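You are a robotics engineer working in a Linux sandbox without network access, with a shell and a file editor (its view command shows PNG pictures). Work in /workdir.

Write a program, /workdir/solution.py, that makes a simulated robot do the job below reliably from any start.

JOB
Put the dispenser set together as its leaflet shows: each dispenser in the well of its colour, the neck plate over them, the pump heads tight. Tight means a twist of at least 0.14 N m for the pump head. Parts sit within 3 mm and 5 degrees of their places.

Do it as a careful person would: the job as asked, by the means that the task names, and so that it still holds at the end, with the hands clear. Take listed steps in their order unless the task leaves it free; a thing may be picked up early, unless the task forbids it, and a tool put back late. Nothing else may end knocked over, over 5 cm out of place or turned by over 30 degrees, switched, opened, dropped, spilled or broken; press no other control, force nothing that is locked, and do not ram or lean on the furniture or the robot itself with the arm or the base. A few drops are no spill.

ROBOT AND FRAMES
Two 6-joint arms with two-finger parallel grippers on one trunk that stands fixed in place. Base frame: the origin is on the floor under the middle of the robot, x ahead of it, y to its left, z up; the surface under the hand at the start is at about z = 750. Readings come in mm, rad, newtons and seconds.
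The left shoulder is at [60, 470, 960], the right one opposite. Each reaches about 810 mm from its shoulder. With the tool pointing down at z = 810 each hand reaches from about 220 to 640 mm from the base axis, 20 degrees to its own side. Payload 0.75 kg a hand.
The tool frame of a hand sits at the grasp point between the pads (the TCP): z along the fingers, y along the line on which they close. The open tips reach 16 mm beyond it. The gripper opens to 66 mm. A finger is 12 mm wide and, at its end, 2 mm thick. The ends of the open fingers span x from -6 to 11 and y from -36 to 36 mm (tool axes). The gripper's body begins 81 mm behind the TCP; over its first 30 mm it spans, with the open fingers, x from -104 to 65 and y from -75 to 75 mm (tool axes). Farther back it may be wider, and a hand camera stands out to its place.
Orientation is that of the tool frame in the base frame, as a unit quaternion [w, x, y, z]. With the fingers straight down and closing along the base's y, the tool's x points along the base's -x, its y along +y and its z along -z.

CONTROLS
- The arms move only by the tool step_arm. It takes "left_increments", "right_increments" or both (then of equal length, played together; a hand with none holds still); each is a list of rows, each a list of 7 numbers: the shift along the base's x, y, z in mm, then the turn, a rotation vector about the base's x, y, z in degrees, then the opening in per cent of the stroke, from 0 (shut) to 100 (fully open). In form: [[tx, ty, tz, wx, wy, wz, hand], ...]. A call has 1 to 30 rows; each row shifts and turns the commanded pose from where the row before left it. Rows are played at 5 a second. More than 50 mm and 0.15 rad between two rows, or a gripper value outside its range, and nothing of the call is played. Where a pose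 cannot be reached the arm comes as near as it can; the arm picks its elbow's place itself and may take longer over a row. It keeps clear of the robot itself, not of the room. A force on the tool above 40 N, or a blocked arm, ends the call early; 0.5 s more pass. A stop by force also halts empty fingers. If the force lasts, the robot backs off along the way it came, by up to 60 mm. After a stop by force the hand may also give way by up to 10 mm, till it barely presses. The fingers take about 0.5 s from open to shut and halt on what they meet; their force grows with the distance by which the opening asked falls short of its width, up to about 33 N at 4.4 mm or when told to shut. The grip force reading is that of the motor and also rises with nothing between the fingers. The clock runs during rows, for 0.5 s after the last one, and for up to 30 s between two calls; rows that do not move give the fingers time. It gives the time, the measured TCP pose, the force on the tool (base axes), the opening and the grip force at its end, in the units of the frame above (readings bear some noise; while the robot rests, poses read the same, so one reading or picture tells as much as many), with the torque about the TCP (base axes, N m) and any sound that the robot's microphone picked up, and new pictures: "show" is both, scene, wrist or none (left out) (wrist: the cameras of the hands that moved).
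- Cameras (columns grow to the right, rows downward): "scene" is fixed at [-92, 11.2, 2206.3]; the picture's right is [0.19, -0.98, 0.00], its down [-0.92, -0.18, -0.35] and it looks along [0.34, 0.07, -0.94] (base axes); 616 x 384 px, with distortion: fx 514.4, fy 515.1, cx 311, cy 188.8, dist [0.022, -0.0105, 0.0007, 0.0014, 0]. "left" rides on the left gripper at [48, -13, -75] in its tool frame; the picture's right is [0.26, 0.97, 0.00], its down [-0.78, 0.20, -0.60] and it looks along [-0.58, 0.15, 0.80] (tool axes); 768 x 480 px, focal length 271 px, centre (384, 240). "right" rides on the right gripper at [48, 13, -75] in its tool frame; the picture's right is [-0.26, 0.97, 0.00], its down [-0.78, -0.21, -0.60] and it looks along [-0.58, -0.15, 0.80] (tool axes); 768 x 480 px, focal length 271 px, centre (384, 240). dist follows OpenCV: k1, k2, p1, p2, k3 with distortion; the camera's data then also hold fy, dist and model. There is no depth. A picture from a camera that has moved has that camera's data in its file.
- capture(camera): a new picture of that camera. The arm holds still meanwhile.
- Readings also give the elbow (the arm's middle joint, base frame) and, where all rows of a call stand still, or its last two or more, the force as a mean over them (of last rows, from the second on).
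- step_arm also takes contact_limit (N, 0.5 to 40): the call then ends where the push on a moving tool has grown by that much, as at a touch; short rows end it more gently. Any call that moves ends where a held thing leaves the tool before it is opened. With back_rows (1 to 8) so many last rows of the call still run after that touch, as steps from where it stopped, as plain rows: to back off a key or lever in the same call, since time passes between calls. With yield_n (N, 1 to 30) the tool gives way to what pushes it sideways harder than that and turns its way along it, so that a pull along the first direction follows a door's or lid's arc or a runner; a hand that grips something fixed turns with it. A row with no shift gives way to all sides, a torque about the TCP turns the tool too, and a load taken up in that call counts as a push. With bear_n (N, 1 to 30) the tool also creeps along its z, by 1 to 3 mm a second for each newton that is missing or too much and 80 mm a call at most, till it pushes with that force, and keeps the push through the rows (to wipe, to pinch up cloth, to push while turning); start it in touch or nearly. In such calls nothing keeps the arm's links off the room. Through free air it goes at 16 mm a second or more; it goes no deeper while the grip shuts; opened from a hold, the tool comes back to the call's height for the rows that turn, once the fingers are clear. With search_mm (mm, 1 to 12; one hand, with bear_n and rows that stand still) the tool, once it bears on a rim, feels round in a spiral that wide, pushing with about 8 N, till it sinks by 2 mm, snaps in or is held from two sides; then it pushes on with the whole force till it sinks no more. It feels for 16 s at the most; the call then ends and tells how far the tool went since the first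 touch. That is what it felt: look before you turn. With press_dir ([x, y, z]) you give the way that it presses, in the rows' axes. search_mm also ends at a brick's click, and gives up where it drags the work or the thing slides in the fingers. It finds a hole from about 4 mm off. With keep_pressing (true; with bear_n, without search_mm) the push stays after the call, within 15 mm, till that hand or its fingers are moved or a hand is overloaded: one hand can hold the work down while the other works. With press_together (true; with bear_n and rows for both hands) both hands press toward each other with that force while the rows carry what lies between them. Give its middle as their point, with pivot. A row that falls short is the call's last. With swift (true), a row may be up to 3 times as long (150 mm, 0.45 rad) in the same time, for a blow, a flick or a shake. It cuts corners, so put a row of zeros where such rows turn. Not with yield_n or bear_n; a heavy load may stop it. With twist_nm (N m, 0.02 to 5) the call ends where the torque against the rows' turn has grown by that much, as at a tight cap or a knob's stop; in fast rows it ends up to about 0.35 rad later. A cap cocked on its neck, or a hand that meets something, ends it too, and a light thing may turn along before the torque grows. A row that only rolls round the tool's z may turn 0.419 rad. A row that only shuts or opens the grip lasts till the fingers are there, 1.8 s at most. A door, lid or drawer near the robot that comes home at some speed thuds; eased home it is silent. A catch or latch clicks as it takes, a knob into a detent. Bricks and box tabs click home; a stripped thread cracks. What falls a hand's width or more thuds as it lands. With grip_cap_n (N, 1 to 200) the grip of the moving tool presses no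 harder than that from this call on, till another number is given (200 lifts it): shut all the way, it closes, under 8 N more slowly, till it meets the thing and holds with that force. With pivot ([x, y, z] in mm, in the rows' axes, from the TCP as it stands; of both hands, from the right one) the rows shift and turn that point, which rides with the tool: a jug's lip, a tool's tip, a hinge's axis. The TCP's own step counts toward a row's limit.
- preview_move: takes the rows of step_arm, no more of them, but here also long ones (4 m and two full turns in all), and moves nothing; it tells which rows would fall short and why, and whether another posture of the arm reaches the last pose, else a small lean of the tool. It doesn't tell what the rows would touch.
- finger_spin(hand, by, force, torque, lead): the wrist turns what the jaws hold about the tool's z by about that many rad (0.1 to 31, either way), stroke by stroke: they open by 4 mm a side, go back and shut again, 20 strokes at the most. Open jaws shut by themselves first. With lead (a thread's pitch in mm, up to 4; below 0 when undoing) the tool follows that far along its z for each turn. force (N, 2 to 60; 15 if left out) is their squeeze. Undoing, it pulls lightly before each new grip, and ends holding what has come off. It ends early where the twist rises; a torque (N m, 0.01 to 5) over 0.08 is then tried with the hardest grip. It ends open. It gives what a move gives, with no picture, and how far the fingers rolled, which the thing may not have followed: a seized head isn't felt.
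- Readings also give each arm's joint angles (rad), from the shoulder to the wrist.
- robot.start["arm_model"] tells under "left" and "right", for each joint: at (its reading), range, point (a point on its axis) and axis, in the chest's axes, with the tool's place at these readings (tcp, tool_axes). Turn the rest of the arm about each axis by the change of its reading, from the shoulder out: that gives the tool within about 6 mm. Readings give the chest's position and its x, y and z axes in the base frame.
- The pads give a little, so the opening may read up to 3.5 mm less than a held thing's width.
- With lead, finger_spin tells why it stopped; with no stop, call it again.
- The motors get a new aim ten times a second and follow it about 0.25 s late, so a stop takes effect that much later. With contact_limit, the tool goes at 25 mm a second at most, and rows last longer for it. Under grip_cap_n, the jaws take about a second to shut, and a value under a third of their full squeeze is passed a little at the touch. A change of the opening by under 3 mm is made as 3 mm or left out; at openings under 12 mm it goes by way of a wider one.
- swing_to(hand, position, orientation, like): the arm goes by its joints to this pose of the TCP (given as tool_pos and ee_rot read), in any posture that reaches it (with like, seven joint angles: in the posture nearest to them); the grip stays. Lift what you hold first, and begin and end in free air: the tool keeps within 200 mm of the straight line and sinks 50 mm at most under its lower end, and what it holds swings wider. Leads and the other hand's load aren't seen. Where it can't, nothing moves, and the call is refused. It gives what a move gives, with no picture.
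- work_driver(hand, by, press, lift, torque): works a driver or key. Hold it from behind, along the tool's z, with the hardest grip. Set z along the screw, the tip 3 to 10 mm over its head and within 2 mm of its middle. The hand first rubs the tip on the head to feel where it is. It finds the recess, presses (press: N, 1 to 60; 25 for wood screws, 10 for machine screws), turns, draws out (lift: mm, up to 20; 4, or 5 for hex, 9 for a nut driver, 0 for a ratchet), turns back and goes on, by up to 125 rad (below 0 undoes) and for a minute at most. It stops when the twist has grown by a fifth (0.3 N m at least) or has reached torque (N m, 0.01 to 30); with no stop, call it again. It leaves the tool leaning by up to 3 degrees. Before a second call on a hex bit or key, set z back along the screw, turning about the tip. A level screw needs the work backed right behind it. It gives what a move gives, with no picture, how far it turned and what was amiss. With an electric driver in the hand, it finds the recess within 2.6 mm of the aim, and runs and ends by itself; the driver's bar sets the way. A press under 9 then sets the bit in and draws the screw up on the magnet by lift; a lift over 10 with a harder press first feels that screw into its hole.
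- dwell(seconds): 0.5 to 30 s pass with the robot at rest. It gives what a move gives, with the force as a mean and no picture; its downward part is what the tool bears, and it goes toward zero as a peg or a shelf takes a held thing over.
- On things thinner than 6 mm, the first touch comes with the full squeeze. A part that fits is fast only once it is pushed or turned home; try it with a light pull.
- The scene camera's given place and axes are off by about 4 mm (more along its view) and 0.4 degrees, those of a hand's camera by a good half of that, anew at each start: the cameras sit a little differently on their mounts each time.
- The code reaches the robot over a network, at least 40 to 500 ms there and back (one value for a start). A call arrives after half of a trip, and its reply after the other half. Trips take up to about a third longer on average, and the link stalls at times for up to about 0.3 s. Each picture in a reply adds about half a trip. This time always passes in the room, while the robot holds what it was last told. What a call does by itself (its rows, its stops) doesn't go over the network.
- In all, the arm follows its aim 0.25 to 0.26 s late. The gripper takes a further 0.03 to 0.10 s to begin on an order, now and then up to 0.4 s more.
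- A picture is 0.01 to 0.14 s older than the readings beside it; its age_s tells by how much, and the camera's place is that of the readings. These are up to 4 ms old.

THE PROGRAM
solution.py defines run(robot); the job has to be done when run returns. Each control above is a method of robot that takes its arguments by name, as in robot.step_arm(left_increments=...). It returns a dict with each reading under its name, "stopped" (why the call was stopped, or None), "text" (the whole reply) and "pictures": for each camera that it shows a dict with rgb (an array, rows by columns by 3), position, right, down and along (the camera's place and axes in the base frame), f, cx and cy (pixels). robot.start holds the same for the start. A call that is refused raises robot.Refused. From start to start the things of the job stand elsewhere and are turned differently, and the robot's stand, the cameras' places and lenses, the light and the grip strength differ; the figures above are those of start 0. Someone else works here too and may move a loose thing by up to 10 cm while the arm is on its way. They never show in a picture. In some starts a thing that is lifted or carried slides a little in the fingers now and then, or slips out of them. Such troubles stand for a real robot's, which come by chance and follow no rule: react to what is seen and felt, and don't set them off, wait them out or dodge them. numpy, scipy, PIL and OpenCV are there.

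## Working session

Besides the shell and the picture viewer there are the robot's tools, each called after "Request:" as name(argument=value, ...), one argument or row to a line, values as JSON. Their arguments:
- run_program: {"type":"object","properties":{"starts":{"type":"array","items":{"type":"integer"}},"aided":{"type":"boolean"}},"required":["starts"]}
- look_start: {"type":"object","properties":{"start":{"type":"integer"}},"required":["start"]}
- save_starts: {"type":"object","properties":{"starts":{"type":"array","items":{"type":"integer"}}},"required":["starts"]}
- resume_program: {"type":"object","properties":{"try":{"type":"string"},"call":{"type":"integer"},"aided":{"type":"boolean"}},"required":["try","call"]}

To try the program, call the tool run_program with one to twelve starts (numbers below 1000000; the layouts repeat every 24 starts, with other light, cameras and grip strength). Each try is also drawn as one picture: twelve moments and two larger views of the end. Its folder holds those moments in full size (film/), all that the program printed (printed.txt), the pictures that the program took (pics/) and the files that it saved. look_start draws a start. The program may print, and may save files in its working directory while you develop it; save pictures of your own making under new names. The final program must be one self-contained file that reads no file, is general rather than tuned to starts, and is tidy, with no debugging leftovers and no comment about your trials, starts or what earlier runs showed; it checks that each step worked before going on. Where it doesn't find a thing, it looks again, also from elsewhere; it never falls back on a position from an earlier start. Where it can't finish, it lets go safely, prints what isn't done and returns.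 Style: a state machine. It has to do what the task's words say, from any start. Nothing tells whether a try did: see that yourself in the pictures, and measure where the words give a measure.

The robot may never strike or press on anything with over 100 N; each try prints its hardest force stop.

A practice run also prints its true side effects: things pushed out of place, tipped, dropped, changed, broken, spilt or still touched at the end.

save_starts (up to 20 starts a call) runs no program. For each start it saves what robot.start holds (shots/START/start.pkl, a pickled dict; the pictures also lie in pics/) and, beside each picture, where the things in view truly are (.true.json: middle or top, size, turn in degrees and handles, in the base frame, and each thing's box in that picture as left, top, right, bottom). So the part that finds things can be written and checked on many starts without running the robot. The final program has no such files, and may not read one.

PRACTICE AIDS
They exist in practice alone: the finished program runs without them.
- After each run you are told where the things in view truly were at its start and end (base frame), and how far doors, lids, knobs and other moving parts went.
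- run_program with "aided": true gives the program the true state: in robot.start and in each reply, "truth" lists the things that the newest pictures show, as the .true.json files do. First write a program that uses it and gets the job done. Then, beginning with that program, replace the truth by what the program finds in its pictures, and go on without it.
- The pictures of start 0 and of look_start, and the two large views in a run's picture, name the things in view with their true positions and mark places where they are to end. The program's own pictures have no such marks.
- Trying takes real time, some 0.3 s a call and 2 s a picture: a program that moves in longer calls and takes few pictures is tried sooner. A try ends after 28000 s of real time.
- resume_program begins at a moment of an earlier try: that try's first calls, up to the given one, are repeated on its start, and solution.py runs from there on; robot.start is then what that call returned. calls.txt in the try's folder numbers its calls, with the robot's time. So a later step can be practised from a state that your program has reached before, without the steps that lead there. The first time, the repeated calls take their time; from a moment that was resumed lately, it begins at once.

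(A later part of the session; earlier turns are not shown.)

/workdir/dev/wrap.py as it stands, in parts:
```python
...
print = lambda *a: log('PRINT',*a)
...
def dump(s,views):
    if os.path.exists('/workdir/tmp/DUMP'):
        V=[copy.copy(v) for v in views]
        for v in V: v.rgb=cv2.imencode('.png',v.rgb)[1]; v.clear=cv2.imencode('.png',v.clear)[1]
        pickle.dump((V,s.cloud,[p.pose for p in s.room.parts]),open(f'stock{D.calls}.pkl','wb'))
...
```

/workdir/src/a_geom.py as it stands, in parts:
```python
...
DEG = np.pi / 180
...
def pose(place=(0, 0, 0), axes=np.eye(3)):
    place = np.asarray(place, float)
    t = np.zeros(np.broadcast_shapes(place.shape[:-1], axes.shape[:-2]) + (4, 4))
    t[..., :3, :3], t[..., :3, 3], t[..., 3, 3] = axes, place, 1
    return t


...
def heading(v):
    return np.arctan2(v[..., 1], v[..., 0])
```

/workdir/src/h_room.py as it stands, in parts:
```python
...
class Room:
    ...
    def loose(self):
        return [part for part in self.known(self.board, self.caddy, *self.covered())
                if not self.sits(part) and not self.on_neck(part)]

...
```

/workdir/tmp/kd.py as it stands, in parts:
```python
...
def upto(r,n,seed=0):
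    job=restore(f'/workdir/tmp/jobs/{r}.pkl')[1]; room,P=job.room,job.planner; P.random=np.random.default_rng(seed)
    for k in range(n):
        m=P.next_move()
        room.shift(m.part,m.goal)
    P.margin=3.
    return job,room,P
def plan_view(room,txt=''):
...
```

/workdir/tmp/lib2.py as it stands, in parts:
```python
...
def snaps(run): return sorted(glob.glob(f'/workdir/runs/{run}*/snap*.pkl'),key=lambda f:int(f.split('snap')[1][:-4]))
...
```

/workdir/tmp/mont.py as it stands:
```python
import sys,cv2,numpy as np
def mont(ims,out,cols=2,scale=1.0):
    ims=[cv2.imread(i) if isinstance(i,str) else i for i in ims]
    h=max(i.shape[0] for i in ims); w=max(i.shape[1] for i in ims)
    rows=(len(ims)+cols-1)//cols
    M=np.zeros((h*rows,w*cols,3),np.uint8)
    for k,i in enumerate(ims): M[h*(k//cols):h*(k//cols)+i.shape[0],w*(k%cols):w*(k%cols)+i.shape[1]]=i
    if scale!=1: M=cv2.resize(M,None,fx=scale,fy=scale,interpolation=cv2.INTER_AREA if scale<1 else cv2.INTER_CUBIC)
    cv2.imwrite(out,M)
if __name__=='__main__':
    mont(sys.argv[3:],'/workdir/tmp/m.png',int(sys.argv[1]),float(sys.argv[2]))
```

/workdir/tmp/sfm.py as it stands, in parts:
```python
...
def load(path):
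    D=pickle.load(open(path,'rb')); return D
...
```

```bash
cd /workdir && cat src/d_view.py src/f_terrain.py src/g_find.py src/g_fit.py
```

```text
# ---------------------------------------------------------------- pictures


class View:
    """A hand camera's picture, with where it was taken and what was in the way."""

    def __init__(self, side, picture, read, opening, screens, calibration):
        self.side, self.read, self.screens = side, read, screens
        self.rgb, self.f = picture["rgb"], picture["f"]
        self.centre = np.array([picture["cx"], picture["cy"]]) - 0.5
        axes = Rotation.from_matrix(np.c_[picture["right"], picture["down"], picture["along"]])
        self.mount = inv(read) @ pose(picture["position"], axes.as_matrix())
        self.locate(calibration)
        self.clear = np.ones(self.rgb.shape[:2], np.uint8)
        for sign in (1, -1):
            finger = self.project(apply(self.tool, finger_points(sign, opening, FINGER[:, 0])))
            cv2.fillConvexPoly(self.clear, cv2.convexHull(finger.astype(np.int32)), 0)
        self.clear = cv2.erode(self.clear, np.ones((25, 25)))
        self.clear[:4] = self.clear[-4:] = self.clear[:, :4] = self.clear[:, -4:] = 0

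    def locate(self, calibration, bias=np.eye(4)):
        self.tool = bias @ calibration.true_tool(self.side, self.read)
        self.camera = self.tool @ calibration.true_mount(self.side, self.mount)
        self.eye = self.camera[:3, 3]

    def project(self, points):
        local = (points - self.eye) @ self.camera[:3, :3]
        return local[..., :2] / np.maximum(local[..., 2:], 3) * self.f + self.centre

    @staticmethod
    def pick(image, pixels, blend=cv2.INTER_LINEAR):
        """The image's values at an array of pixels; zero outside."""
        flat = pixels.reshape(-1, 2).astype(np.float32)
        sheet = np.pad(flat, ((0, 512 - len(flat) % 512), (0, 0))).reshape(-1, 512, 2)
        values = cv2.remap(image, sheet, None, blend).reshape(-1, *image.shape[2:])
        return np.float32(values[:len(flat)]).reshape(pixels.shape[:-1] + image.shape[2:])

    def shows(self, pixels):
        return self.pick(self.clear, pixels, cv2.INTER_NEAREST) > 0

    def sees(self, points, bodies):
        """Which points lie in the picture, hidden neither by the bodies nor by the other arm."""
        seen = self.shows(self.project(points))
        if seen.any():
            middle = points.mean(0)
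            way, radius = unit(self.eye - middle), norm(points - middle, axis=1).max()
            for body in [*bodies, *self.screens]:
                if norm(np.cross(body.place - middle, way)) < radius + norm(body.extent):
                    seen[seen] = ~body.hides(points[seen], self.eye, 1.0 if body in self.screens else -1.0)
        return seen

    def tint(self, name):
        """An image, from 0 to 1, of how well each pixel shows a tint; the fingers set the white balance."""
        fingers = np.median(self.rgb[::8, ::8][self.clear[::8, ::8] == 0], 0) + 8
        red, green, blue = cv2.split(np.log((cv2.boxFilter(self.rgb, cv2.CV_32F, (3, 3)) + 8) / np.float32(fingers)))
        u, v = red - green, blue - green
        if name == "black":
            hollow = cv2.morphologyEx(red, cv2.MORPH_BLACKHAT, np.ones((61, 61)))
            return np.clip(np.minimum((hollow - 0.25) / 0.3, (0.26 - np.hypot(u, v)) / 0.1), 0, 1)
        if name == "white":
            ridge = cv2.morphologyEx(blue, cv2.MORPH_TOPHAT, np.ones((13, 13)))
            return cv2.dilate(np.clip((ridge - 0.15) / 0.25, 0, 1), np.ones((3, 3)))
        image = np.clip({"teal": (-u - 0.12 - np.maximum(v, 0)) / 0.15,
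                         "orange": np.minimum(-v - 0.5, 3 * (u - 0.28)) / 0.2,
                         "purple": (np.minimum(v, 2.5 * u) - 0.08) / 0.12,
                         "brown": np.minimum(u - 0.05, 1.9 * u + v) / 0.06,
                         "grey": (0.2 - np.hypot(u, 0.7 * v)) / 0.1}[name], 0, 1)
        if name in COLOURS:
            for outline in cv2.findContours(np.uint8(image > 0.5), cv2.RETR_EXTERNAL, cv2.CHAIN_APPROX_SIMPLE)[0]:
                if len(outline) > 20:
                    cv2.fillConvexPoly(image, cv2.convexHull(outline), 1)
        return image

    def sample(self, points):
        pixels = self.project(points)
        return self.pick(self.rgb, pixels), self.shows(pixels)


# ----------------------------------------------------------------- terrain


class Terrain:
    """The table with whatever else stands on it, as a height map measured by stereo."""

    CORNER, CELL, SHAPE = np.array([100.0, -717.0, TABLE_Z]), 6.0, (140, 240, 64)

    def __init__(self):
        self.field = None

    def distance(self, points):
        if self.field is None:
            return points[..., 2] - (TABLE_Z + 270)
        cells = np.clip(np.rint((points - self.CORNER) / self.CELL).astype(int), 0, np.array(self.SHAPE) - 1)
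        return self.field[cells[..., 0], cells[..., 1], cells[..., 2]]

    @staticmethod
    def stereo(view, neighbours):
        """Points of the room where the view's texture matches both neighbours'."""
        def texture(v):
            grey = np.log(v.rgb.mean(2, np.float32) + 12)
            return cv2.GaussianBlur(grey, (0, 0), 1) - cv2.GaussianBlur(grey, (0, 0), 4)

        def window(image):
            return cv2.blur(image, (5, 5))

        pixels = np.indices(view.clear.shape, np.float32)[::-1, ::2, ::2].transpose(1, 2, 0)
        rays = np.dstack([(pixels - view.centre) / view.f, np.ones(pixels.shape[:2])]) @ view.camera[:3, :3].T
        rays /= np.maximum(-rays[..., 2:], 0.05)
        drops = 1 / np.linspace(1 / 1500, 1 / 110, 100)
        mine, matches = texture(view)[::2, ::2], np.ones((len(drops), *rays.shape[:2]), np.float32)
        energy = window(mine ** 2)
        for other in neighbours:
            whole = texture(other) * other.clear
            origin, ways = (np.float32(v @ other.camera[:3, :3]) for v in (view.eye - other.eye, rays))
            for drop, match in zip(drops.tolist(), matches):
                local = origin + drop * ways
                there = local[..., :2] * (other.f / np.maximum(local[..., 2:], 3)) + np.float32(other.centre)
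                theirs = cv2.remap(whole, there, None, cv2.INTER_LINEAR)
                likeness = window(mine * theirs) / np.sqrt((energy + 3e-5) * (window(theirs ** 2) + 3e-5))
                np.minimum(match, likeness, out=match)
        best = matches.argmax(0)
        rival = np.where(abs(np.arange(len(drops))[:, None, None] - best) > 5, matches, 0).max(0)
        sure = (matches.max(0) > np.maximum(0.75, rival + 0.05)) & (view.clear[::2, ::2] > 0)
        sure = cv2.filterSpeckles(np.where(sure, best, -9).astype(np.int16), -9, 30, 1)[0] >= 0
        return (view.eye + rays * drops[best][..., None])[sure]

    def build(self, points, board, parts):
        """Maps, and gives, the measured points that belong neither to the known parts nor to the robot."""
        foreign = (abs(apply(inv(board.pose), points))[:, :2] > board.extent[:2] + 8).any(1)
        foreign &= points[:, 2] > TABLE_Z + 18
        for body in [PLATFORM, *parts]:
            foreign &= body.distance(points) > 22
        edges = [corner + self.CELL * (np.arange(count + 1) - 0.5)
                 for corner, count in zip(self.CORNER, self.SHAPE)]
        counts = np.histogramdd(points[foreign], edges)[0]
        overhead = np.cumsum(counts[..., ::-1], 2)[..., ::-1]
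        solid = (overhead >= 2) & (ndimage.uniform_filter(overhead, (3, 3, 1)) >= 1.5)
        solid[:, :10] = solid[:, -10:] = True
        self.field = self.CELL * ndimage.distance_transform_edt(~solid).astype(np.float32)
        return points[foreign]


# ----------------------------------------------------------- finding parts

SURE = 0.78  # the merit from which a find counts


class Hull:
    """For each point over the table, the share of the pictures that show a tint there."""

    CORNER, CELL, SHAPE = np.array([160.0, -500.0, TABLE_Z]), 4.0, (156, 270, 48)

    def __init__(self, views, tint, bodies):
        total, count = np.zeros((2, *self.SHAPE[::-1]), np.float32)
        for view in views:
            cover = np.where(view.clear > 0, 0, 1e4).astype(np.float32)
            skins = [apply(body.pose, skin(solid, 30)[:, :3]) for body in bodies for solid in body.solids]
            for points in sorted(skins, key=lambda p: p[:, 2].max()):
                if points[:, 2].max() > TABLE_Z + 22:
                    shadow = cv2.convexHull(view.project(points).astype(np.int32))
                    cv2.fillConvexPoly(cover, shadow, points[:, 2].max())
            image = np.dstack([view.tint(tint), np.where(view.clear > 0, 1e4 - cover, 0)])
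            lens = np.array([[view.f, 0, view.centre[0]], [0, view.f, view.centre[1]], [0, 0, 1]])
            for level in range(self.SHAPE[2]):
                corner = self.CORNER + self.CELL * level * Z
                plane = lens @ view.camera[:3, :3].T @ np.c_[self.CELL * X, self.CELL * Y, corner - view.eye]
                flat = cv2.warpPerspective(image, plane, self.SHAPE[:2], flags=cv2.WARP_INVERSE_MAP)
                seen = 1e4 - flat[..., 1] < corner[2]
                total[level] += seen * flat[..., 0]
                count[level] += seen
        self.share = np.pad((total / (count + 1)).T[1:-1, 1:-1, 1:-1], 1)

    def at(self, points):
        cells = np.clip((points - self.CORNER) / self.CELL + 0.5, 0, np.array(self.SHAPE) - 1).astype(int)
        return self.share[cells[..., 0], cells[..., 1], cells[..., 2]]

    def draw(self, count, random, allowed, width):
        """Random points, mostly where the tint stands out from surroundings of the given width."""
        excess = self.share - 0.8 * ndimage.uniform_filter(self.share, (int(width / self.CELL),) * 2 + (1,))
        cells = np.nonzero(excess >= 0.4 * excess.max())
        points = self.CORNER + self.CELL * np.transpose(cells)
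        odds = excess[cells].astype(float) ** 4 * allowed(points) + 1e-12
        return random.choice(points, count, p=odds / odds.sum())


def guesses(part, hulls, allowed, random):
    """Poses of a resting part at which its marks match the pictures, the best first."""
    def score(poses):
        lowest = apply(poses, part.corners[::3])[..., 2].min(-1) - TABLE_Z
        lean = np.arccos(abs(poses[..., 2, :3]).max(-1).clip(0, 1)) * (not isinstance(part, Pump))
        return likeness(part, hulls, poses) - 0.01 * abs(lowest - lowest.clip(-2, 12)).clip(0, 15) - 0.3 * lean

    count, (tint, _, points) = 30000, part.marks[0]
    turn, roll, odd = random.uniform(-np.pi, np.pi, (3, count))
    tip = np.choose(np.arange(count) % 4, [0, np.pi / 2, np.pi / 2, odd] if part.extent[2] > part.extent[0]
                    else [0, 0, 0, odd / 6])
    level = np.array([0, 0, 1]) if isinstance(part, Board) else np.ones(3)
    axes = spin(2, turn) @ spin(1, tip * level[0]) @ spin(2, roll * (not isinstance(part, Bottle)))
    places = hulls[tint].draw(count, random, allowed, 5 * np.median(part.extent))
    poses = pose(places, axes) @ pose(-random.choice(points[:, :3], count))
    if isinstance(part, Board):
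        poses[:, 2, 3] = TABLE_Z + 8
    poses = distinct(poses[np.argsort(-score(poses))[:6000]], 15, 25 * DEG, 100)
    for scale in np.geomspace(1, 0.15, 12):
        steps = random.normal(size=(len(poses), 24, 6)) * random.uniform(0, scale, (len(poses), 24, 6))
        steps[:, 0] = 0
        radii = np.sqrt(np.sum(part.extent ** 2) - part.extent ** 2)
        turns = rot((steps[..., 3:] * level * 16 / radii).reshape(-1, 3)).reshape(-1, 24, 3, 3)
        tries = poses[:, None] @ pose(steps[..., :3] * (part.extent / 2.5).clip(8, 30) * [1, 1, level[0]], turns)
        poses = tries[np.arange(len(tries)), score(tries).argmax(1)]
    scores = score(poses) * allowed(poses[:, :3, 3])
    return distinct(poses[np.argsort(-scores)[:np.sum(scores > 0.22)]], 14, 30 * DEG, 12)


def likeness(part, hulls, poses):
    return sum(weight * hulls[tint].at(apply(poses, points[:, :3])).mean(-1) for tint, weight, points in part.marks)


def distinct(poses, shift, turn, count):
    """The first poses that differ in place or in the way of their z and x."""
    kept = []
    while len(poses) and len(kept) < count:
        kept.append(poses[0])
        poses = poses[(norm(poses[:, :3, 3] - poses[0, :3, 3], axis=1) > shift)
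                      | (angle(poses[:, :3, 2], poses[0, :3, 2]) > turn)]
    return np.array(kept)


def nearest(views, part, bodies, count=8):
    """The views that show the most of a part."""
    points = apply(part.pose, part.balls[::5, :3])
    sizes = np.array([view.sees(points, bodies).mean() / norm(view.eye - part.place) for view in views])
    return [views[i] for i in np.argsort(-sizes)[:count] if sizes[i] > 0.2 * sizes.max()]


def find_nozzle(pump, views, bodies):
    """Rolls a fitted pump head to where both flanks of its nozzle, which tends to hang low, lie on edges."""
    rolls = pump.pose @ pose(axes=spin(2, np.arange(0, 360, 2) * DEG))
    points = apply(rolls, lattice(np.arange(11, 23, 1.5), [0], [43]))
    trunk = Body(pump.solids[:-1], pump.pose)
    total, count = np.zeros((2, len(rolls)))
    for view in views:
        along = rolls[:, None, :3, 0]
        across = unit(np.cross(along, points - view.eye))
        half = 2.4 * abs(across @ rolls[:, :3, 1:3]).sum(-1, keepdims=True)
        pixel = 1.5 * norm(view.eye - pump.place) / view.f
        flanks = np.array([points - half * across, points + half * across])
        sharp, rough = (norm(np.subtract(*[np.log(view.sample(flanks + step * way)[0] + 8) for step in (pixel, -pixel)]),
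                             axis=-1) for way in (across, along))
        seen = view.sees(points.reshape(-1, 3), [trunk, *bodies]).reshape(points.shape[:2])
        total += (np.sqrt((sharp - 2 * rough).clip(0, 0.5)) * seen).sum(-1).min(0)
        count += seen.sum(1)
    pump.pose = rolls[np.argmax(ndimage.gaussian_filter1d(total / (count + 6), 1.5, mode="wrap") - 0.1 * rolls[:, 2, 0])]


def search(part, views, bodies, allowed, niches):
    """Twins of the part wherever the pictures seem to show it, with their merits, the best first.

    Niches are poses at which much of it would be hidden.
    """
    hulls = {tint: Hull(views, tint, bodies) for tint in {mark[0] for mark in part.marks}}

    def appraise(guess, chosen, least=0.0):
        twin = part.at(guess)
        quality = fit(twin, chosen, bodies, freedom(4, 250 / max(part.extent)))
        if quality > 0.35:
            if isinstance(part, Pump):
                find_nozzle(twin, chosen, bodies)
            quality = fit(twin, chosen, bodies, freedom(3, 150 / max(part.extent)))
        twin.q, twin.s = quality, likeness(part, hulls, twin.pose)  # DEV
        return quality + 0.5 * max(likeness(part, hulls, twin.pose), least) - 0.3 * (quality < FAIR), twin

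    finds = [appraise(niche, nearest(views, part.at(niche), bodies), 0.55) for niche in niches]
    for guess in guesses(part, hulls, allowed, np.random.default_rng(len(views))):
        chosen = nearest(views, part.at(guess), bodies)
        finds += [appraise(guess @ move, chosen) for move in part.ALIKE]
        if any(merit > 1.05 for merit, _ in finds) and not isinstance(part, Pump):
            break
    return sorted(finds, key=lambda find: -find[0])


# ------------------------------------------------- fitting shapes to edges

# Shares of an outline that lie on edges if a part is not there, if it may be, and if it surely is.
POOR, FAIR, GOOD = 0.4, 0.5, 0.63


class Evidence:
    """The edges that pictures show near a part's outline.

    Each visible outline sample has a row in: offsets and weights of the edges
    across it (pixels, 0 to 1), and slopes of its place with the part's motion.
    """

    def __init__(self, part, views, bodies, reach):
        self.views, self.counts = [], []
        steps = np.arange(-reach - 2, reach + 2.1, 0.5)
        points, slopes, profiles = [np.zeros((0, 3))], [np.zeros((0, 3))], [np.zeros((0, len(steps), 3))]
        for view in views:
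            spots, ways = part.outline(view.eye)
            seen = view.sees(spots, bodies) & ~part.hides(spots, view.eye, -0.2)
            spots, ways = spots[seen], ways[seen]
            pixels = view.project(spots)
            along = view.project(spots + ways) - pixels
            keep = norm(along, axis=1) > 0.3
            if keep.sum() < 5:
                continue
            spots, pixels, along = spots[keep], pixels[keep], unit(along[keep])
            across = along[:, ::-1] * [1, -1]
            combs = pixels[:, None] + steps[:, None] * across[:, None]
            profiles.append(view.pick(view.rgb, combs + np.multiply.outer([-1, 0, 1], along[:, None])).mean(0))
            slopes.append(np.sum((view.project(spots[:, None] + np.eye(3)) - pixels[:, None]) * across[:, None], 2))
            points.append(spots)
            self.views.append(view)
            self.counts.append(len(spots))
        self.points, slopes = np.vstack(points), np.vstack(slopes)
        self.slopes = np.c_[slopes, np.cross(self.points - part.place, slopes)]
        profiles = np.vstack(profiles)
        strength = norm(profiles[:, 3:] - profiles[:, :-3], axis=2)
        before, at, after = strength[:, :-2], strength[:, 1:-1], strength[:, 2:]
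        faint = 4 + 0.08 * profiles[:, 2:-3].mean(2)
        weights = np.where((at > before) & (at >= after), at ** 2 / (at ** 2 + faint ** 2), 0)
        offsets = steps[2:-3] + 0.25 + 0.25 * (after - before) / np.maximum(2 * at - before - after, 1e-3)
        order = np.argsort(-weights, axis=1)[:, :1 + reach // 2]
        self.weights, self.offsets = (np.take_along_axis(a, order, 1) for a in (weights, offsets))
        self.reach = reach

    def agreement(self, moves, width):
        """The share of the outline that lies on edges after each move of the part."""
        ticks = np.arange(-4 * self.reach, 4 * self.reach + 1, dtype=np.float32) / 4
        table = np.zeros((len(self.points), len(ticks)), np.float32)
        for weight, offset in zip(np.float32(self.weights.T), np.float32(self.offsets.T)):
            table = np.maximum(table, weight[:, None] * (1 - ((ticks - offset[:, None]) / (2 * width)) ** 2))
        table[:, [0, -1]] = 0
        columns = np.clip(np.float32(4 * moves) @ np.float32(self.slopes.T) + len(ticks) / 2, 0, len(ticks) - 1)
        return table.take(columns.astype(np.int32) + len(ticks) * np.arange(len(table))).sum(1) / (len(table) + 5)

    def pulls(self, move, width):
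        """Each sample's distance from its likeliest edge after a move, and the trust in that."""
        misses = self.offsets - (self.slopes @ move)[:, None]
        trust = self.weights * np.exp(-0.5 * (misses / width) ** 2)
        return misses[np.arange(len(misses)), trust.argmax(1)], trust.max(1)


def freedom(shift, turn, lift=None, lean=None):
    """How far a part may be off, as rows of moves in base axes."""
    return np.diag([shift, shift, lift or shift, *np.array([lean or turn, lean or turn, turn]) * DEG])


def fit(part, views, bodies, play, rounds=(2.0, 1.0)):
    """Moves the part to where its outline meets the edges; gives the share that does."""
    random, start = np.random.default_rng(0), part.pose
    for width in rounds:
        evidence = Evidence(part, views, bodies, int(6 * width))
        moves = random.normal(size=(500, len(play))) @ play * (width / rounds[0]) ** 1.5
        moves[0] = 0
        for blur in (1, 1, 0.7, 0.5):
            best = moves[np.argsort(-evidence.agreement(moves, width * blur), kind="stable")[:16]]
            moves = np.vstack([best, np.repeat(best[:8], 25, 0)
                               + random.normal(0, 0.17, (200, 16)) @ (best - best.mean(0))])
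        part.pose = nudged(part.pose, best[0])
    prior = np.linalg.inv(play.T @ play + freedom(0.2, 0.2) ** 2)
    for width in (1.0, 0.7):
        evidence, move = Evidence(part, views, bodies, 3), np.zeros(6)
        for _ in range(5):
            miss, trust = evidence.pulls(move, width)
            weighted = evidence.slopes.T * trust
            move += np.linalg.solve(weighted @ evidence.slopes + prior,
                                    weighted @ miss - prior @ (gap(start, part.pose) + move))
        part.pose = nudged(part.pose, move)
    return evidence.agreement(move[None], 0.7)[0]


def best_fit(part, poses, views, bodies, play, enough=1.0):
    """The quality and pose of the best fit from the poses, or of the first that is good enough."""
    best = 0, part.pose
    for start in poses:
        twin = part.at(start)
        best = max(best, (fit(twin, views, bodies, play), twin.pose), key=lambda item: item[0])
        if best[0] > enough:
            break
    return best
```

```bash
cd /workdir && cat dev/wrap.py; cat tmp/lib2.py; cat tmp/st.py; cat tmp/seg.sh; ls tmp | tr '\n' ' '; ls runs
```

```text
# ======== DEV wrapper: logs, snapshots
import pickle, time, traceback, os, sys
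np.set_printoptions(precision=1, suppress=True, linewidth=220)
class D: f=None; calls=0; truth={}; job=None; views=[]; servo=[]; n=0; off=np.zeros(3); t0=time.time(); sim=0; crops=[]; reg=[]
def log(*a):
    D.f = D.f or open('log.txt','w'); D.f.write(' '.join(map(str,a))+'\n'); D.f.flush()
print = lambda *a: log('PRINT',*a)
NAME={'work board':'work board','caddy':'dispenser caddy','teal dispenser':'shampoo dispenser','orange dispenser':'shower gel dispenser','purple dispenser':'body lotion dispenser','neck plate':'neck plate','pump head':'pump head'}
def terr(p):
    c=apply(p.pose,[4.5,0,0] if p.name=='pump head' else [0,0,27] if p.name=='work board' else [0,0,0])-D.off
    L=D.truth.get(NAME.get(p.name))
    if not L: return ''
    t=min(L,key=lambda t:norm(c-t['centre'])); return f"err{c-t['centre']} tilt {angle(p.pose[:3,2],Z)/DEG:.1f}/{t['tilt']} z{t['centre'][2]}"
class Bot:
    def __init__(s,r): s.r=r; s.start=r.start; s.Refused=r.Refused
    def __getstate__(s): return {}
    def seen(s,r):
        D.calls+=1; D.sim=r.get('time_s',D.sim); by={}
        for t in r.get('truth') or []: by.setdefault(t['name'],[]).append(t)
        D.truth.update(by)
        if r.get('stopped') or any(not l.startswith(('left_','right_','chest','time','taken','left joints','right joints','hardest','stops so')) for l in r['text'].strip().split('\n')): log('  STOP',D.calls,r.get('stopped'),' | '.join(l for l in r['text'].split('\n') if not l.startswith(('left_','right_','chest','time','left joints','right joints','hardest','stops so')))[:400])
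        for k in r:
            if 'sound' in k or 'heard' in k: log('  SOUND',D.calls,k,r[k])
        return r
    def step_arm(s,**k): return s.seen(s.r.step_arm(**k))
    def capture(s,**k): return s.seen(s.r.capture(**k))
def hook(cls,name,after=None,before=None):
    f=getattr(cls,name)
    def g(self,*a,**k):
        c=before(self,*a,**k) if before else None
        r=f(self,*a,**k)
        if after: after(self,r,c,*a,**k)
        return r
    setattr(cls,name,g)
def crop(v,p,txt):
    im=(255*(v.rgb[...,::-1]/255.)**.6).astype('u1'); c=v.project(p.place); k=float(np.clip(norm(v.eye-p.place)*100/(norm(p.extent)*v.f),.5,3))
    if p.name=='neck': c=v.project(apply(p.pose,58*Z)); k=norm(v.eye-apply(p.pose,58*Z))*4/v.f
    im=cv2.warpAffine(im,np.float32([[k,0,130-k*c[0]],[0,k,110-k*c[1]]]),(260,220))
    P,_=p.outline(v.eye); P=P[v.sees(P,D.job.room.known(*[q for q in D.job.room.parts if q.name==p.name],*getattr(p,'parts',[])))&~p.hides(P,v.eye,-.2)]
    for u in (v.project(P)-c)*k+[130,110]: cv2.circle(im,tuple(np.round(u).clip(-999,999).astype(int).tolist()),0,(0,255,0),-1)
    if p.name=='pump head': cv2.circle(im,tuple(np.round((v.project(apply(p.pose,[24,0,43]))-c)*k+[130,110]).clip(-999,999).astype(int).tolist()),4,(0,0,255),-1)
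    cv2.putText(im,txt,(2,12),0,.4,(0,0,255)); return im
def flush():
    for i in range(0,len(D.crops),30):
        L=D.crops[i:i+30]; L=L+[L[0]*0]*(-len(L)%6); cv2.imwrite(f'fits{i//30}.jpg',np.vstack([np.hstack(L[j:j+6]) for j in range(0,len(L),6)]))
    pickle.dump(D.servo,open('servo.pkl','wb'))
def enter(name):
    def b(job):
        log(f'== {name} call {D.calls} sim {D.sim} real {time.time()-D.t0:.0f} cpu {time.process_time():.0f}')
        if name!='survey':
            cal=job.eyes.calibration; keep=cal.views,cal.features,cal.links,job.room.terrain.field; cal.views,cal.features,cal.links,job.room.terrain.field=[],[],[],None
            pickle.dump((name,job,D.off,D.calls),open(f'snap{D.calls}.pkl','wb')); cal.views,cal.features,cal.links,job.room.terrain.field=keep
    return b
for st in State:
    if st.name!='END': hook(Job,st.name.lower(),before=enter(st.name.lower()))
_fit=fit
def fit(part,views,*a,**k):
    p0=part.pose; q=_fit(part,views,*a,**k); who=sys._getframe(1).f_code.co_name
    if who=='best_fit': who=sys._getframe(2).f_code.co_name
    if who=='look':
        g=gap(p0,part.pose); D.reg.append((q,norm(g[:3]),norm(g[3:])/DEG))
        if q<.5 or norm(g[:3])>3: log(f'   reg q{q:.2f} d{g[:3]}{g[3:]/DEG} #{D.calls}')
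    elif who!='appraise':
        g=gap(p0,part.pose); main=who!='refit' or (D.job.move and D.job.move.part.name==part.name and D.job.move.part.pose is not None and norm(D.job.move.part.place-part.place)<30)
        if main or q<.58 or size(g)>2.5: log(f'   fit {who} {part.name} n{len(views)} q{q:.2f} d{g[:3]}{g[3:]/DEG}',terr(part))
        if main or q<.55: D.crops+=[crop(v,part,f'{D.calls} {who} {q:.2f}') for v in views[:2]]
    return q
def lm(m):
    if not m: return 'None'
    a,b=m.origin@inv(m.hold),m.goal@inv(m.hold)
    return f'{m.arm.side} {m.part.name} merit {m.merit:.0f} w{m.width:.0f}/{m.opening:.0f} from {m.origin[:3,3]} tilt {angle(a[:3,2],-Z)/DEG:.0f} to {m.goal[:3,3]} tilt {angle(b[:3,2],-Z)/DEG:.0f} at {inv(m.hold)[:3,3]}'
hook(Planner,'next_move',lambda s,r,c: log('  plan',s.margin,lm(r)))
hook(Planner,'with_load',lambda s,r,c,*a: log('  replan',s.margin,lm(r)))
hook(Arm,'glide',lambda s,r,c,t,**k: log(f'   glide {s.side[0]} {c[2]:.0f}mm to {t[:3,3]} calls {D.calls-c[0]} left {r:.1f} dF {s.force-c[1]} o{s.opening:.1f} #{D.calls}'),lambda s,t,**k:(D.calls,s.force,size(gap(s.tool,t))))
hook(Arm,'play',lambda s,r,c,*a,**k: D.servo.append((D.calls,s.side,(a[0][-1],s.lead),s.read,s.force,s.torque,s.opening,s.load and s.load.name,sys._getframe(2).f_code.co_name)))
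hook(Arm,'roll',lambda s,r,c,t: D.f.write(f' {r*100:.0f}'))
def stock(s,r,c,views):
    if 'dispenser caddy' in D.truth and not D.off.any(): D.off=s.room.caddy.place-D.truth['dispenser caddy'][0]['centre']
    log('  stock doubt',round(s.calibration.doubt,2),'off',D.off,getattr(s,'label_merit',0))
    for p in s.room.known(): log('   ',p.name,p.place,terr(p))
def dump(s,views):
    if os.path.exists('/workdir/tmp/DUMP'):
        V=[copy.copy(v) for v in views]
        for v in V: v.rgb=cv2.imencode('.png',v.rgb)[1]; v.clear=cv2.imencode('.png',v.clear)[1]
        pickle.dump((V,s.cloud,[p.pose for p in s.room.parts]),open(f'stock{D.calls}.pkl','wb'))
hook(Eyes,'take_stock',stock,dump)
_v=Arm.view
def _view(s,p):
    v=_v(s,p); v.call=D.calls; return v
Arm.view=_view
import types
_m=types.ModuleType('sol'); sys.modules['sol']=_m
for _k,_c in list(globals().items()):
    if isinstance(_c,type) and _c.__module__==Job.__module__ and _c is not Job: _c.__module__='sol'; setattr(_m,_k,_c)
Job.__module__=Move.__module__='sol'; _m.Job=Job; _m.Move=Move
def restore(path,bot=None):
    name,job,D.off,D.calls=pickle.load(open(path,'rb')); job.robot=bot
    for a in job.arms: a.robot=bot; a.__dict__.setdefault('lead',np.eye(6)[1]); a.__dict__.setdefault('goal',a.read); a.__dict__.setdefault('bias',pose()); a.__dict__.setdefault('aimed',np.zeros(6))
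    job.room.__dict__.setdefault('surveyed',True); job.planner.__dict__.setdefault('moved',[])
    job.room.terrain.build(job.eyes.cloud,job.room.board,[]); D.job=job
    return name,job
def run(robot):
    bot=Bot(robot)
    try:
        if robot.start['time_s']>1:
            name,job=restore(open('/workdir/tmp/RESUME').read().strip(),bot); job.run(State[name.upper()])
        else:
            D.job=Job(bot); D.job.run()
    except Exception: log(traceback.format_exc())
    if D.reg: log('reg',(np.percentile(D.reg,[10,50,90],axis=0).T*[[100],[1],[10]]).ravel())
    log(f'== END call {D.calls} sim {D.sim} real {time.time()-D.t0:.0f} cpu {time.process_time():.0f}'); flush()
import glob,sys
for m in sorted(glob.glob('/workdir/src/*.py'))+['/workdir/dev/wrap.py']: exec(compile(open(m).read(),m,'exec'))
del print
D.f=sys.stdout
sys.path.insert(0,'/workdir/tmp')
from mont import mont
def snaps(run): return sorted(glob.glob(f'/workdir/runs/{run}*/snap*.pkl'),key=lambda f:int(f.split('snap')[1][:-4]))
def stockviews(f):
    V,cloud,P=pickle.load(open(f,'rb'))
    for v in V: v.rgb=cv2.imdecode(v.rgb,-1); v.clear=cv2.imdecode(v.clear,-1)
    return V,cloud,P
import json
def load(run,call):
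    f=[s for s in snaps(run) if int(s.split('snap')[1][:-4])<=call][-1]
    return restore(f)[1]
def pics(run,a,b,job):
    d=glob.glob(f'/workdir/runs/{run}*')[0]; S=pickle.load(open(d+'/servo.pkl','rb')); V=[]; cal=job.eyes.calibration
    C=[int(l.split()[0]) for l in open(d+'/calls.txt') if 'capture' in l]
    Fs=sorted([f[:-4] for f in glob.glob(d+'/pics/*.png') if '/000_' not in f and 'scene' not in f],key=lambda f:int(f.split('/')[-1].split('_')[0]))
    for c,f in zip(C[::-1],Fs[::-1]):
        if a<=c<=b:
            sd=f.split('_')[-1]
            p=json.load(open(f+'.json')); p['rgb']=cv2.imread(f+'.png')[...,::-1].copy()
            me,ot=[[s for s in S if s[0]<=c and (s[1]==sd)==k][-1:] for k in (True,False)]
            if not me or not ot: continue
            me,ot=me[0],ot[0]
            V.append(View(sd,p,me[3],me[6],arm_bodies(ot[1],cal.true_tool(ot[1],ot[3]),ot[6]),cal)); V[-1].call=c
    return V[::-1]
def show(V,parts,cols=6,scale=1): mont([crop(v,p,f'{v.call}') for p in parts for v in V],'/workdir/tmp/m.jpg',cols,scale)
def full(V,cols=2,scale=.8): mont([(255*(v.rgb[...,::-1]/255.)**.7).astype('u1') for v in V],'/workdir/tmp/m.jpg',cols,scale)
import glob,sys,re,itertools
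for r in sorted(glob.glob(f'/workdir/runs/{sys.argv[1]}*')):
    out=[];call=0
    for l in open(r+'/log.txt'):
        m=re.search(r'== (\w+) call (\d+)',l)
        if m:
            call=m[2]
            if m[1] in('screw','settle','put_back','slide'): out.append((m[1],call))
            if m[1]=='END': end=l.strip()[7:]
        elif l.startswith('  plan'): w=l.split(); out.append((w[2][0]+':'+w[3][:3],call))
        elif 'PRINT' in l: out.append(('!'+l.split('PRINT ')[1].strip().replace('the ','').replace(' dispenser','')[:56].split('; ')[0],call))
        elif 'Error' in l: out.append(('!'+l.strip()[:90],call))
        elif 'STOP' in l:
            t=re.sub(r'hardest press.*','',l.split('STOP ')[1]).strip().split(' ',1)
            if t[1]!='None': out.append(('#'+t[1].replace('None ','')[:50],t[0]))
    S=[]
    for k,g in itertools.groupby(out,key=lambda o:o[0]):
        g=list(g); S.append((f'[{k}@{g[0][1]}]' if k[0] in '!#' else k)+(f'x{len(g)}' if len(g)>1 else ''))
    print(r.split('start')[1],end,'\n  ',' '.join(S)[:int(sys.argv[2]) if len(sys.argv)>2 else 520])
#!/bin/sh
# seg.sh RUN CALL [nstates] : log lines from the state entered at CALL; repeated fits -> best only
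awk -v c="$2" -v n="${3:-1}" '$1=="==" {if(on&&$4!=c&&++k>=n) exit; if($4==c&&!on) on=1} on' /workdir/runs/$1/log.txt | grep -v "None hardest" | python3 -c "
import sys,re,itertools
for k,g in itertools.groupby(sys.stdin,key=lambda l:l.split(' q0')[0] if l.startswith('   fit') else l):
    g=list(g)
    if len(g)>3 and k.startswith('   fit'): g=[max(g,key=lambda l:l.split(' q0')[1][:3]).rstrip()+f' x{len(g)}']
    for l in g: print(re.sub(' +',' ',l.rstrip()).replace(' dispenser','')[:150])
"
A.npy DUMP Gr.pkl RESUME a1.py a2.py a3.py a4.py a5.py a6.py a7.py a8.py a9.py b1.py bf.py c26.png c35.png caltest.py ct2.py dims.py e.py e1.py e1b.py e2.py ed.py err18.pkl ext.py fit.py found24.pkl found26.pkl found29.pkl found30.pkl found32.pkl found35.pkl id.py jobs kd.py ks.py ks.sh lib.py lib2.py m.jpg m.png m2.png m2.py mask_left.png mask_right.png meas.py mkjobs.py mont.py mount.py nz.pkl nz.py o1 o1.txt o2 p.py pick.py qs.py reg.npy sc0.png sc1.png sc2.png sc3.png seg.sh sfm.py st.py sv.py sv2.py sv3.py tr.py x.py y.py 003_start1
004_start0
005_start0
005_start20
005_start9
006_start0
007_start0
008_start18
009_start18
010_start18
011_start18
012_start18
013_start18
014_start18
015_start18
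018_start24
018_start25
018_start26
018_start27
018_start28
018_start29
018_start30
018_start31
018_start32
018_start33
018_start34
018_start35
019_start25
020_start25
021_start25
022_start25
023_start29
024_start25
024_start29
025_start29
026_start29
027_start48
027_start49
027_start50
027_start51
027_start52
027_start53
027_start54
027_start55
027_start56
027_start57
027_start58
027_start59
028_start60
028_start61
028_start62
029_start63
029_start64
029_start65
029_start66
029_start67
029_start68
029_start69
029_start70
029_start71
029_start73
029_start78
029_start83
```

```bash
cd /workdir && python3 tmp/st.py 029 900; ls runs/029_start64 | head -30 | tr '\n' ' '
```

```text
63 call 1498 sim 3060.7 real 4050 cpu 269 
   [!SURVEY: a purple was not found@0] [!LOOK_AGAIN: a purple was not found@116]x2 [!LOOK_AGAIN: caddy's labels could not be read@194]x3 l:tea l:ora l:pur l:pumx2 [!RELEASE: pump head is not where it was@595] l:pum l:nec l:pumx2 l:cad slide l:pum screw l:pum screw l:pumx2 screw [!The set is put together.@1480]
64 call 1827 sim 4328.7 real 5367 cpu 444 
   l:pur l:ora l:tea l:pum [!LIFT: pump head does not lie in fingers as it should@312] put_back l:pum l:nec l:pumx2 l:cad slide [!SLIDE: caddy is not where it was@595] l:cad slide [!SLIDE: caddy is not where it was@699] l:pum screw l:pum [!PICK: hand did not get to pump head@968] l:pum screw r:pum [!CHOOSE: no part can be moved safely@1244]x12 screw [!CHOOSE: no part can be moved safely@1779] [!CHOOSE: caddy is not where it was@1821] [!Not done: a pump head is not in its place@1826]
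65 call 1159 sim 1968.1 real 2992 cpu 152 
   l:pur l:ora l:tea r:nec l:cad slide l:cad slide r:pum screw [!SCREW: hand did not get to pump head's collar@528] screw l:pum screw r:pum l:pum screw [!The set is put together.@1137]
66 call 1173 sim 1845.0 real 2851 cpu 166 
   l:pur l:ora l:tea l:pum [!RELEASE: pump head is not where it was@335] l:pum r:nec l:cad slide l:pum screw l:pum screw l:pumx2 screw [!The set is put together.@1156]
67 call 1322 sim 2366.8 real 3398 cpu 196 
   l:pur l:ora l:tea l:nec [!LOWER: neck plate does not lie in fingers as it should@301] put_back l:nec l:pum [!RELEASE: pump head is not where it was@478] l:cad slide l:pum screw r:pum l:pumx2 screw r:pum [!RELEASE: pump head is not where it was@1061] l:pum screw [!The set is put together.@1305]
68 call 1041 sim 3383.4 real 3612 cpu 381 
   l:pur l:ora [!CHOOSE: no part can be moved safely@220]x21 [!Not done: a teal is not in its place@1040]
69 call 1169 sim 2004.8 real 3180 cpu 169 
   l:teax2 l:ora l:pur l:nec l:cad slide r:pum screw r:pum screw r:pumx2 screw [!The set is put together.@1156]
70 call 1785 sim 4534.0 real 5463 cpu 480 
   l:ora l:pur l:ora l:tea l:pum l:nec [!LOWER: caddy is not where it was@455] put_back l:nec [!LOWER: caddy is not where it was@548] put_back l:nec l:pum screw r:pumx2 screw [!CHOOSE: no part can be moved safely@1122]x18 [!Not done: a pump head is not in its place@1784]
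71 call 1624 sim 3061.5 real 4340 cpu 238 
   l:pur l:ora l:tea [!PICK: hand did not get to teal@247] l:tea l:nec [!PICK: neck plate is not where it was@437] [!CHOOSE: no part can be moved safely@482] l:nec [!LIFT: neck plate does not lie in fingers as it should@546] put_back l:nec [!PICK: neck plate is not where it was@622] l:nec l:cad slide l:cad slide l:cad slide r:pum screw r:pum [!RELEASE: pump head is not where it was@1130] l:pum screw r:pumx2 screw [!The set is put together.@1607]
73 call 675 sim 1741.1 real 2026 cpu 224 
   l:pur l:ora l:tea r:nec r:cad slide [!SLIDE: row 1 steps farther than a row can@350] [!LOOK_AGAIN: a caddy was not found@376] [!LOOK_AGAIN: a teal was not found@428]x6 [!Not done: a teal is not in its place@675]
78 call 1322 sim 2281.6 real 3325 cpu 229 
   l:pur l:tea slide l:teax2 l:ora l:pum r:nec l:cad slide l:pum [!PICK: pump head is not where it was@520] l:pum screw l:pum screw l:pum [!RELEASE: pump head is not where it was@976] l:pumx3 screw [!The set is put together.@1307]
83 call 1495 sim 2684.2 real 3707 cpu 218 
   l:tea slide l:tea slide l:teax2 l:pur l:ora l:pum l:nec l:cad slide l:pum screw r:pum [!LIFT: pump head does not lie in fingers as it should@806] put_back r:pum [!LOWER: a pose is out of reach@907] put_back r:pum l:pumx2 screw l:pumx2 screw [!The set is put together.@1481]
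calls.txt fits0.jpg fits1.jpg fits10.jpg fits11.jpg fits12.jpg fits13.jpg fits14.jpg fits15.jpg fits16.jpg fits17.jpg fits18.jpg fits19.jpg fits2.jpg fits20.jpg fits21.jpg fits22.jpg fits23.jpg fits24.jpg fits25.jpg fits26.jpg fits27.jpg fits28.jpg fits29.jpg fits3.jpg fits30.jpg fits31.jpg fits32.jpg fits33.jpg fits34.jpg 
```

View /workdir/start0/pics/000_scene.png

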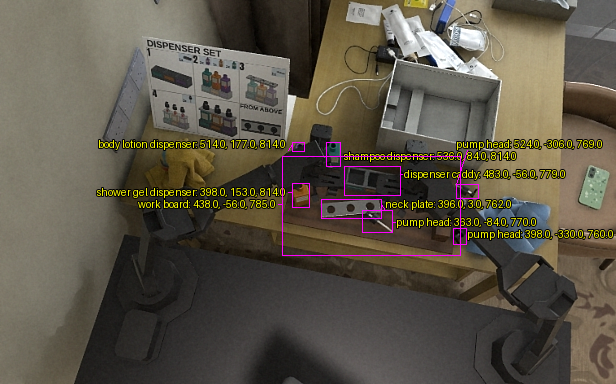

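```bash
cd /workdir && cat tmp/kd.py tmp/ks.py tmp/ks.sh tmp/mkjobs.py tmp/bf.py tmp/ed.py
```

```text
exec(open('/workdir/tmp/lib2.py').read())
D.f=open('/dev/null','w')
def upto(r,n,seed=0):
    job=restore(f'/workdir/tmp/jobs/{r}.pkl')[1]; room,P=job.room,job.planner; P.random=np.random.default_rng(seed)
    for k in range(n):
        m=P.next_move()
        room.shift(m.part,m.goal)
    P.margin=3.
    return job,room,P
def plan_view(room,txt=''):
    im=np.full((500,900,3),255,np.uint8); u=lambda p:np.c_[450-p[:,1],680-p[:,0]].astype(np.int32)
    g=np.indices((500,900))[:,::3,::3].reshape(2,-1).T; pts=np.c_[680-g[:,0],450-g[:,1]]
    for z,c in((775,215),(830,180),(890,140),(950,90)):
        for a,b in g[room.terrain.distance(np.c_[pts,np.full(len(pts),z)])<=0]: im[a:a+3,b:b+3]=c
    for p in room.known():
        col={'te':(160,160,0),'or':(0,130,255),'pu':(200,0,160),'ne':(0,160,0),'ca':(255,0,0),'wo':(60,100,150)}[p.name[:2]] if p.name!='pump head' else (0,0,0)
        for s in p.solids: cv2.polylines(im,[cv2.convexHull(u(apply(p.pose,skin(s,10)[:,:3])))],True,col,2)
    for s in SIDES: cv2.circle(im,tuple(u(SHOULDER[s][None])[0].tolist()),int(UPRIGHT_REACH),(0,0,255))
    cv2.putText(im,str(txt),(5,490),0,1.2,(0,0,255),2); return im
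exec(open('/workdir/tmp/lib2.py').read())
D.f=open('/dev/null','w')
import pickle
for r in sys.argv[2:] or range(24):
  f=f'/workdir/tmp/jobs/{r}.pkl'
  if not os.path.exists(f): continue
  for seed in range(int(sys.argv[1])):
    job=restore(f)[1]; room,P=job.room,job.planner; P.random=np.random.default_rng(seed); out=[]; t=time.time()
    for k in range(18):
        if not room.loose(): break
        try: m=P.next_move()
        except Setback: out.append('STUCK '+room.loose()[0].name[:3]); room.terrain.field=None; pickle.dump(('choose',job,D.off,0),open(f'/workdir/tmp/jobs/s{r}.pkl','wb')); break
        out.append(f"{m.arm.side[0]}:{m.part.name[:3]}{'' if m.use is Use.SEAT else '~' if m.use is Use.DRAG else '>' if m.goal[2,2]>.5 else '_'}{m.merit:.0f}{'!' if P.margin<1 else ''}")
        room.shift(m.part,m.goal)
    print(r,f'{time.time()-t:.0f}s',' '.join(out),flush=True)
#!/bin/bash
# ks.sh NSEEDS layouts...
cd /workdir; n=$1; shift; a=("$@"); h=$(( (${#a[@]}+1)/2 ))
OMP_NUM_THREADS=1 python3 tmp/ks.py $n ${a[@]:0:$h} > tmp/o1 2>&1 &
[ ${#a[@]} -gt 1 ] && OMP_NUM_THREADS=1 python3 tmp/ks.py $n ${a[@]:$h} > tmp/o2 2>&1 || true; wait; cat tmp/o1 tmp/o2 | cut -c1-200
exec(open('/workdir/tmp/lib2.py').read())
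D.f=open('/dev/null','w')
from tr import truth
os.makedirs('/workdir/tmp/jobs',exist_ok=True)
Eyes.look_at=lambda s,p,arm=None,count=2:(print('   look_at',p.name),[])[1]
os.path.exists=lambda p:False
for r in sorted(glob.glob(f'/workdir/runs/{sys.argv[1]}*')):
    s=int(r.split('start')[1]); run=r.split('/')[-1]
    job=restore(snaps(run)[-1])[1]; t=time.time()
    V,cloud,P=stockviews(sorted(glob.glob(r+'/stock*.pkl'),key=lambda f:int(f.split('stock')[1][:-4]))[0])
    room=job.room
    for p in room.parts: p.pose=None
    room.board.pose=P[0]; job.eyes.cloud=cloud; room.terrain.build(cloud,room.board,[])
    for a in job.arms: a.load=None
    D.truth={}; D.off=np.zeros(3)
    for th in truth(s%24): D.truth.setdefault(th['name'],[]).append(th)
    try: job.eyes.take_stock(V)
    except Setback as e: print(s,e); continue
    errs=[np.abs(np.array(terr(p).split('[')[1].split(']')[0].split(),float)).max() for p in room.parts]
    print(s,f'{time.time()-t:.0f}s',np.array(errs),flush=True)
    room.terrain.field=None; job.robot=None
    pickle.dump(('choose',job,D.off,0),open(f'/workdir/tmp/jobs/{s%24}.pkl','wb'))
exec(open('/workdir/tmp/kd.py').read())
def brute(job,p,use,spare=9,N=60000):
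    room,P=job.room,job.planner; out=[]
    for a in job.arms:
        h,w,c=p.grips(P.random.random((7,N)),use); t=p.pose@inv(h); ok=(slack(a.side,t)>.07)&(slack(a.side,backed(t,50))>.07)&(slack(a.side,shifted(t,45*Z))>.07)&(t[:,2,2]<-.15)
        for ww in np.unique(w):
            i=np.flatnonzero(ok&(w==ww))[:12000]
            if not len(i): continue
            B=hand_balls(min(ww+spare,66)); s=room.space(t[i],B[::7],room.known(p),True); i=i[np.argsort(-s)[:800]]
            s=room.arm_space(a.side,inverse(a.side,t[i]),B,room.known(p),True); k=i[s.argmax()]
            out.append(f'{a.side[0]} w{ww:.0f} n{(ok&(w==ww)).sum()} best {s.max():.1f} ({(s>3).sum()}) z{t[k,:3,2]} at{inv(h[k])[:3,3]}')
    return out
if __name__=='__main__':
  for r in (1,3,4,9):
    job,room,P=upto(f's{r}',0)
    for p in room.loose():
        l=inv(room.board.pose)@p.pose
        if l[0,3]>150: print(r,'at',l[:3,3],'axis',(l[:3,2]*100).round(),'gap',room.board.block.distance(apply(p.pose,p.balls[:,:3])).min().round(1),*[o for o in brute(job,p,Use.CARRY) if o[0]=='r'],sep=' ')
  job,room,P=upto('s11',0); print(brute(job,room.bottles[0],Use.DRAG))
  job,room,P=upto('s1',0); print(brute(job,room.caddy,Use.DRAG))
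def sub(f,a,b):
    f='/workdir/'+f; s=open(f).read(); assert s.count(a)==1,(f,a,s.count(a)); open(f,'w').write(s.replace(a,b))
def cut(f,a,b,new):
    f='/workdir/'+f; s=open(f).read(); i=s.index(a); j=s.index(b,i+1) if b else len(s); open(f,'w').write(s[:i]+new+s[j:])
```

```bash
cd /workdir && cat > tmp/mkj2.py <<'E'
exec(open('/workdir/tmp/kd.py').read())
# jobs from the first pick snapshot of each run: jobs/<start>.pkl
for r in sorted(glob.glob(f'/workdir/runs/{sys.argv[1]}*')):
    s=int(r.split('start')[1])
    for f in snaps(r.split('/')[-1]):
        name,job,off,calls=pickle.load(open(f,'rb'))
        if name=='pick':
            job.planner.moved=[]
            pickle.dump(('choose',job,off,0),open(f'/workdir/tmp/jobs/{s%24}.pkl','wb')); print(s%24,end=' '); break
E
python3 tmp/mkj2.py 028; python3 tmp/mkj2.py 029; ls tmp/jobs | tr '\n' ' '
cat > tmp/x.py <<'E'
exec(open('/workdir/tmp/kd.py').read())
L=[]
for r,c in (('029_start64',1300),('029_start70',1200),('029_start68',300)):
    job=load(r,c); L.append(plan_view(job.room,r))
    for p in job.room.loose(): print(r,p.name,p.place,p.pose[:3,2]*100)
    print(job.room.caddy.place, heading(job.room.caddy.pose[:3,0])/DEG, job.room.board.place)
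L.append(plan_view(upto(20,0)[1],'20'))
mont(L,'/workdir/tmp/m.jpg',2,.8)
E
python3 tmp/x.py
```

```text
12 13 14 15 16 18 19 20 21 22 6 11 0.pkl 1.pkl 10.pkl 11.pkl 12.pkl 13.pkl 14.pkl 15.pkl 16.pkl 18.pkl 19.pkl 2.pkl 20.pkl 21.pkl 22.pkl 3.pkl 4.pkl 5.pkl 6.pkl 7.pkl 8.pkl 9.pkl s1.pkl s11.pkl s3.pkl s4.pkl s5.pkl s6.pkl s9.pkl 029_start64 pump head [ 498.9 -192.9  766.3] [-96.5  26.2  -2.1]
[435.4  90.9 779.7] -134.55680567000363 [495.   76.  757.9]
029_start70 pump head [456.6 -53.3 775.8] [-96.1  27.6  -1.1]
[409.1  94.  781.9] -90.65783712984916 [364.1  95.6 759.4]
029_start68 teal dispenser [620.4 146.3 770.9] [84.2 53.9  1.2]
029_start68 neck plate [321.8 -49.5 760.2] [-22.5   0.   97.4]
029_start68 pump head [ 429.5 -243.6  813.5] [-0.2 -8.6 99.6]
029_start68 pump head [ 437.8 -133.7  776.4] [-32.4 -93.2 -16.4]
029_start68 pump head [411.1  12.2 772.4] [-9.5 99.5 -1.7]
[490.3 -10.1 778.7] -89.03117798277908 [445.  -11.  756.8]
```

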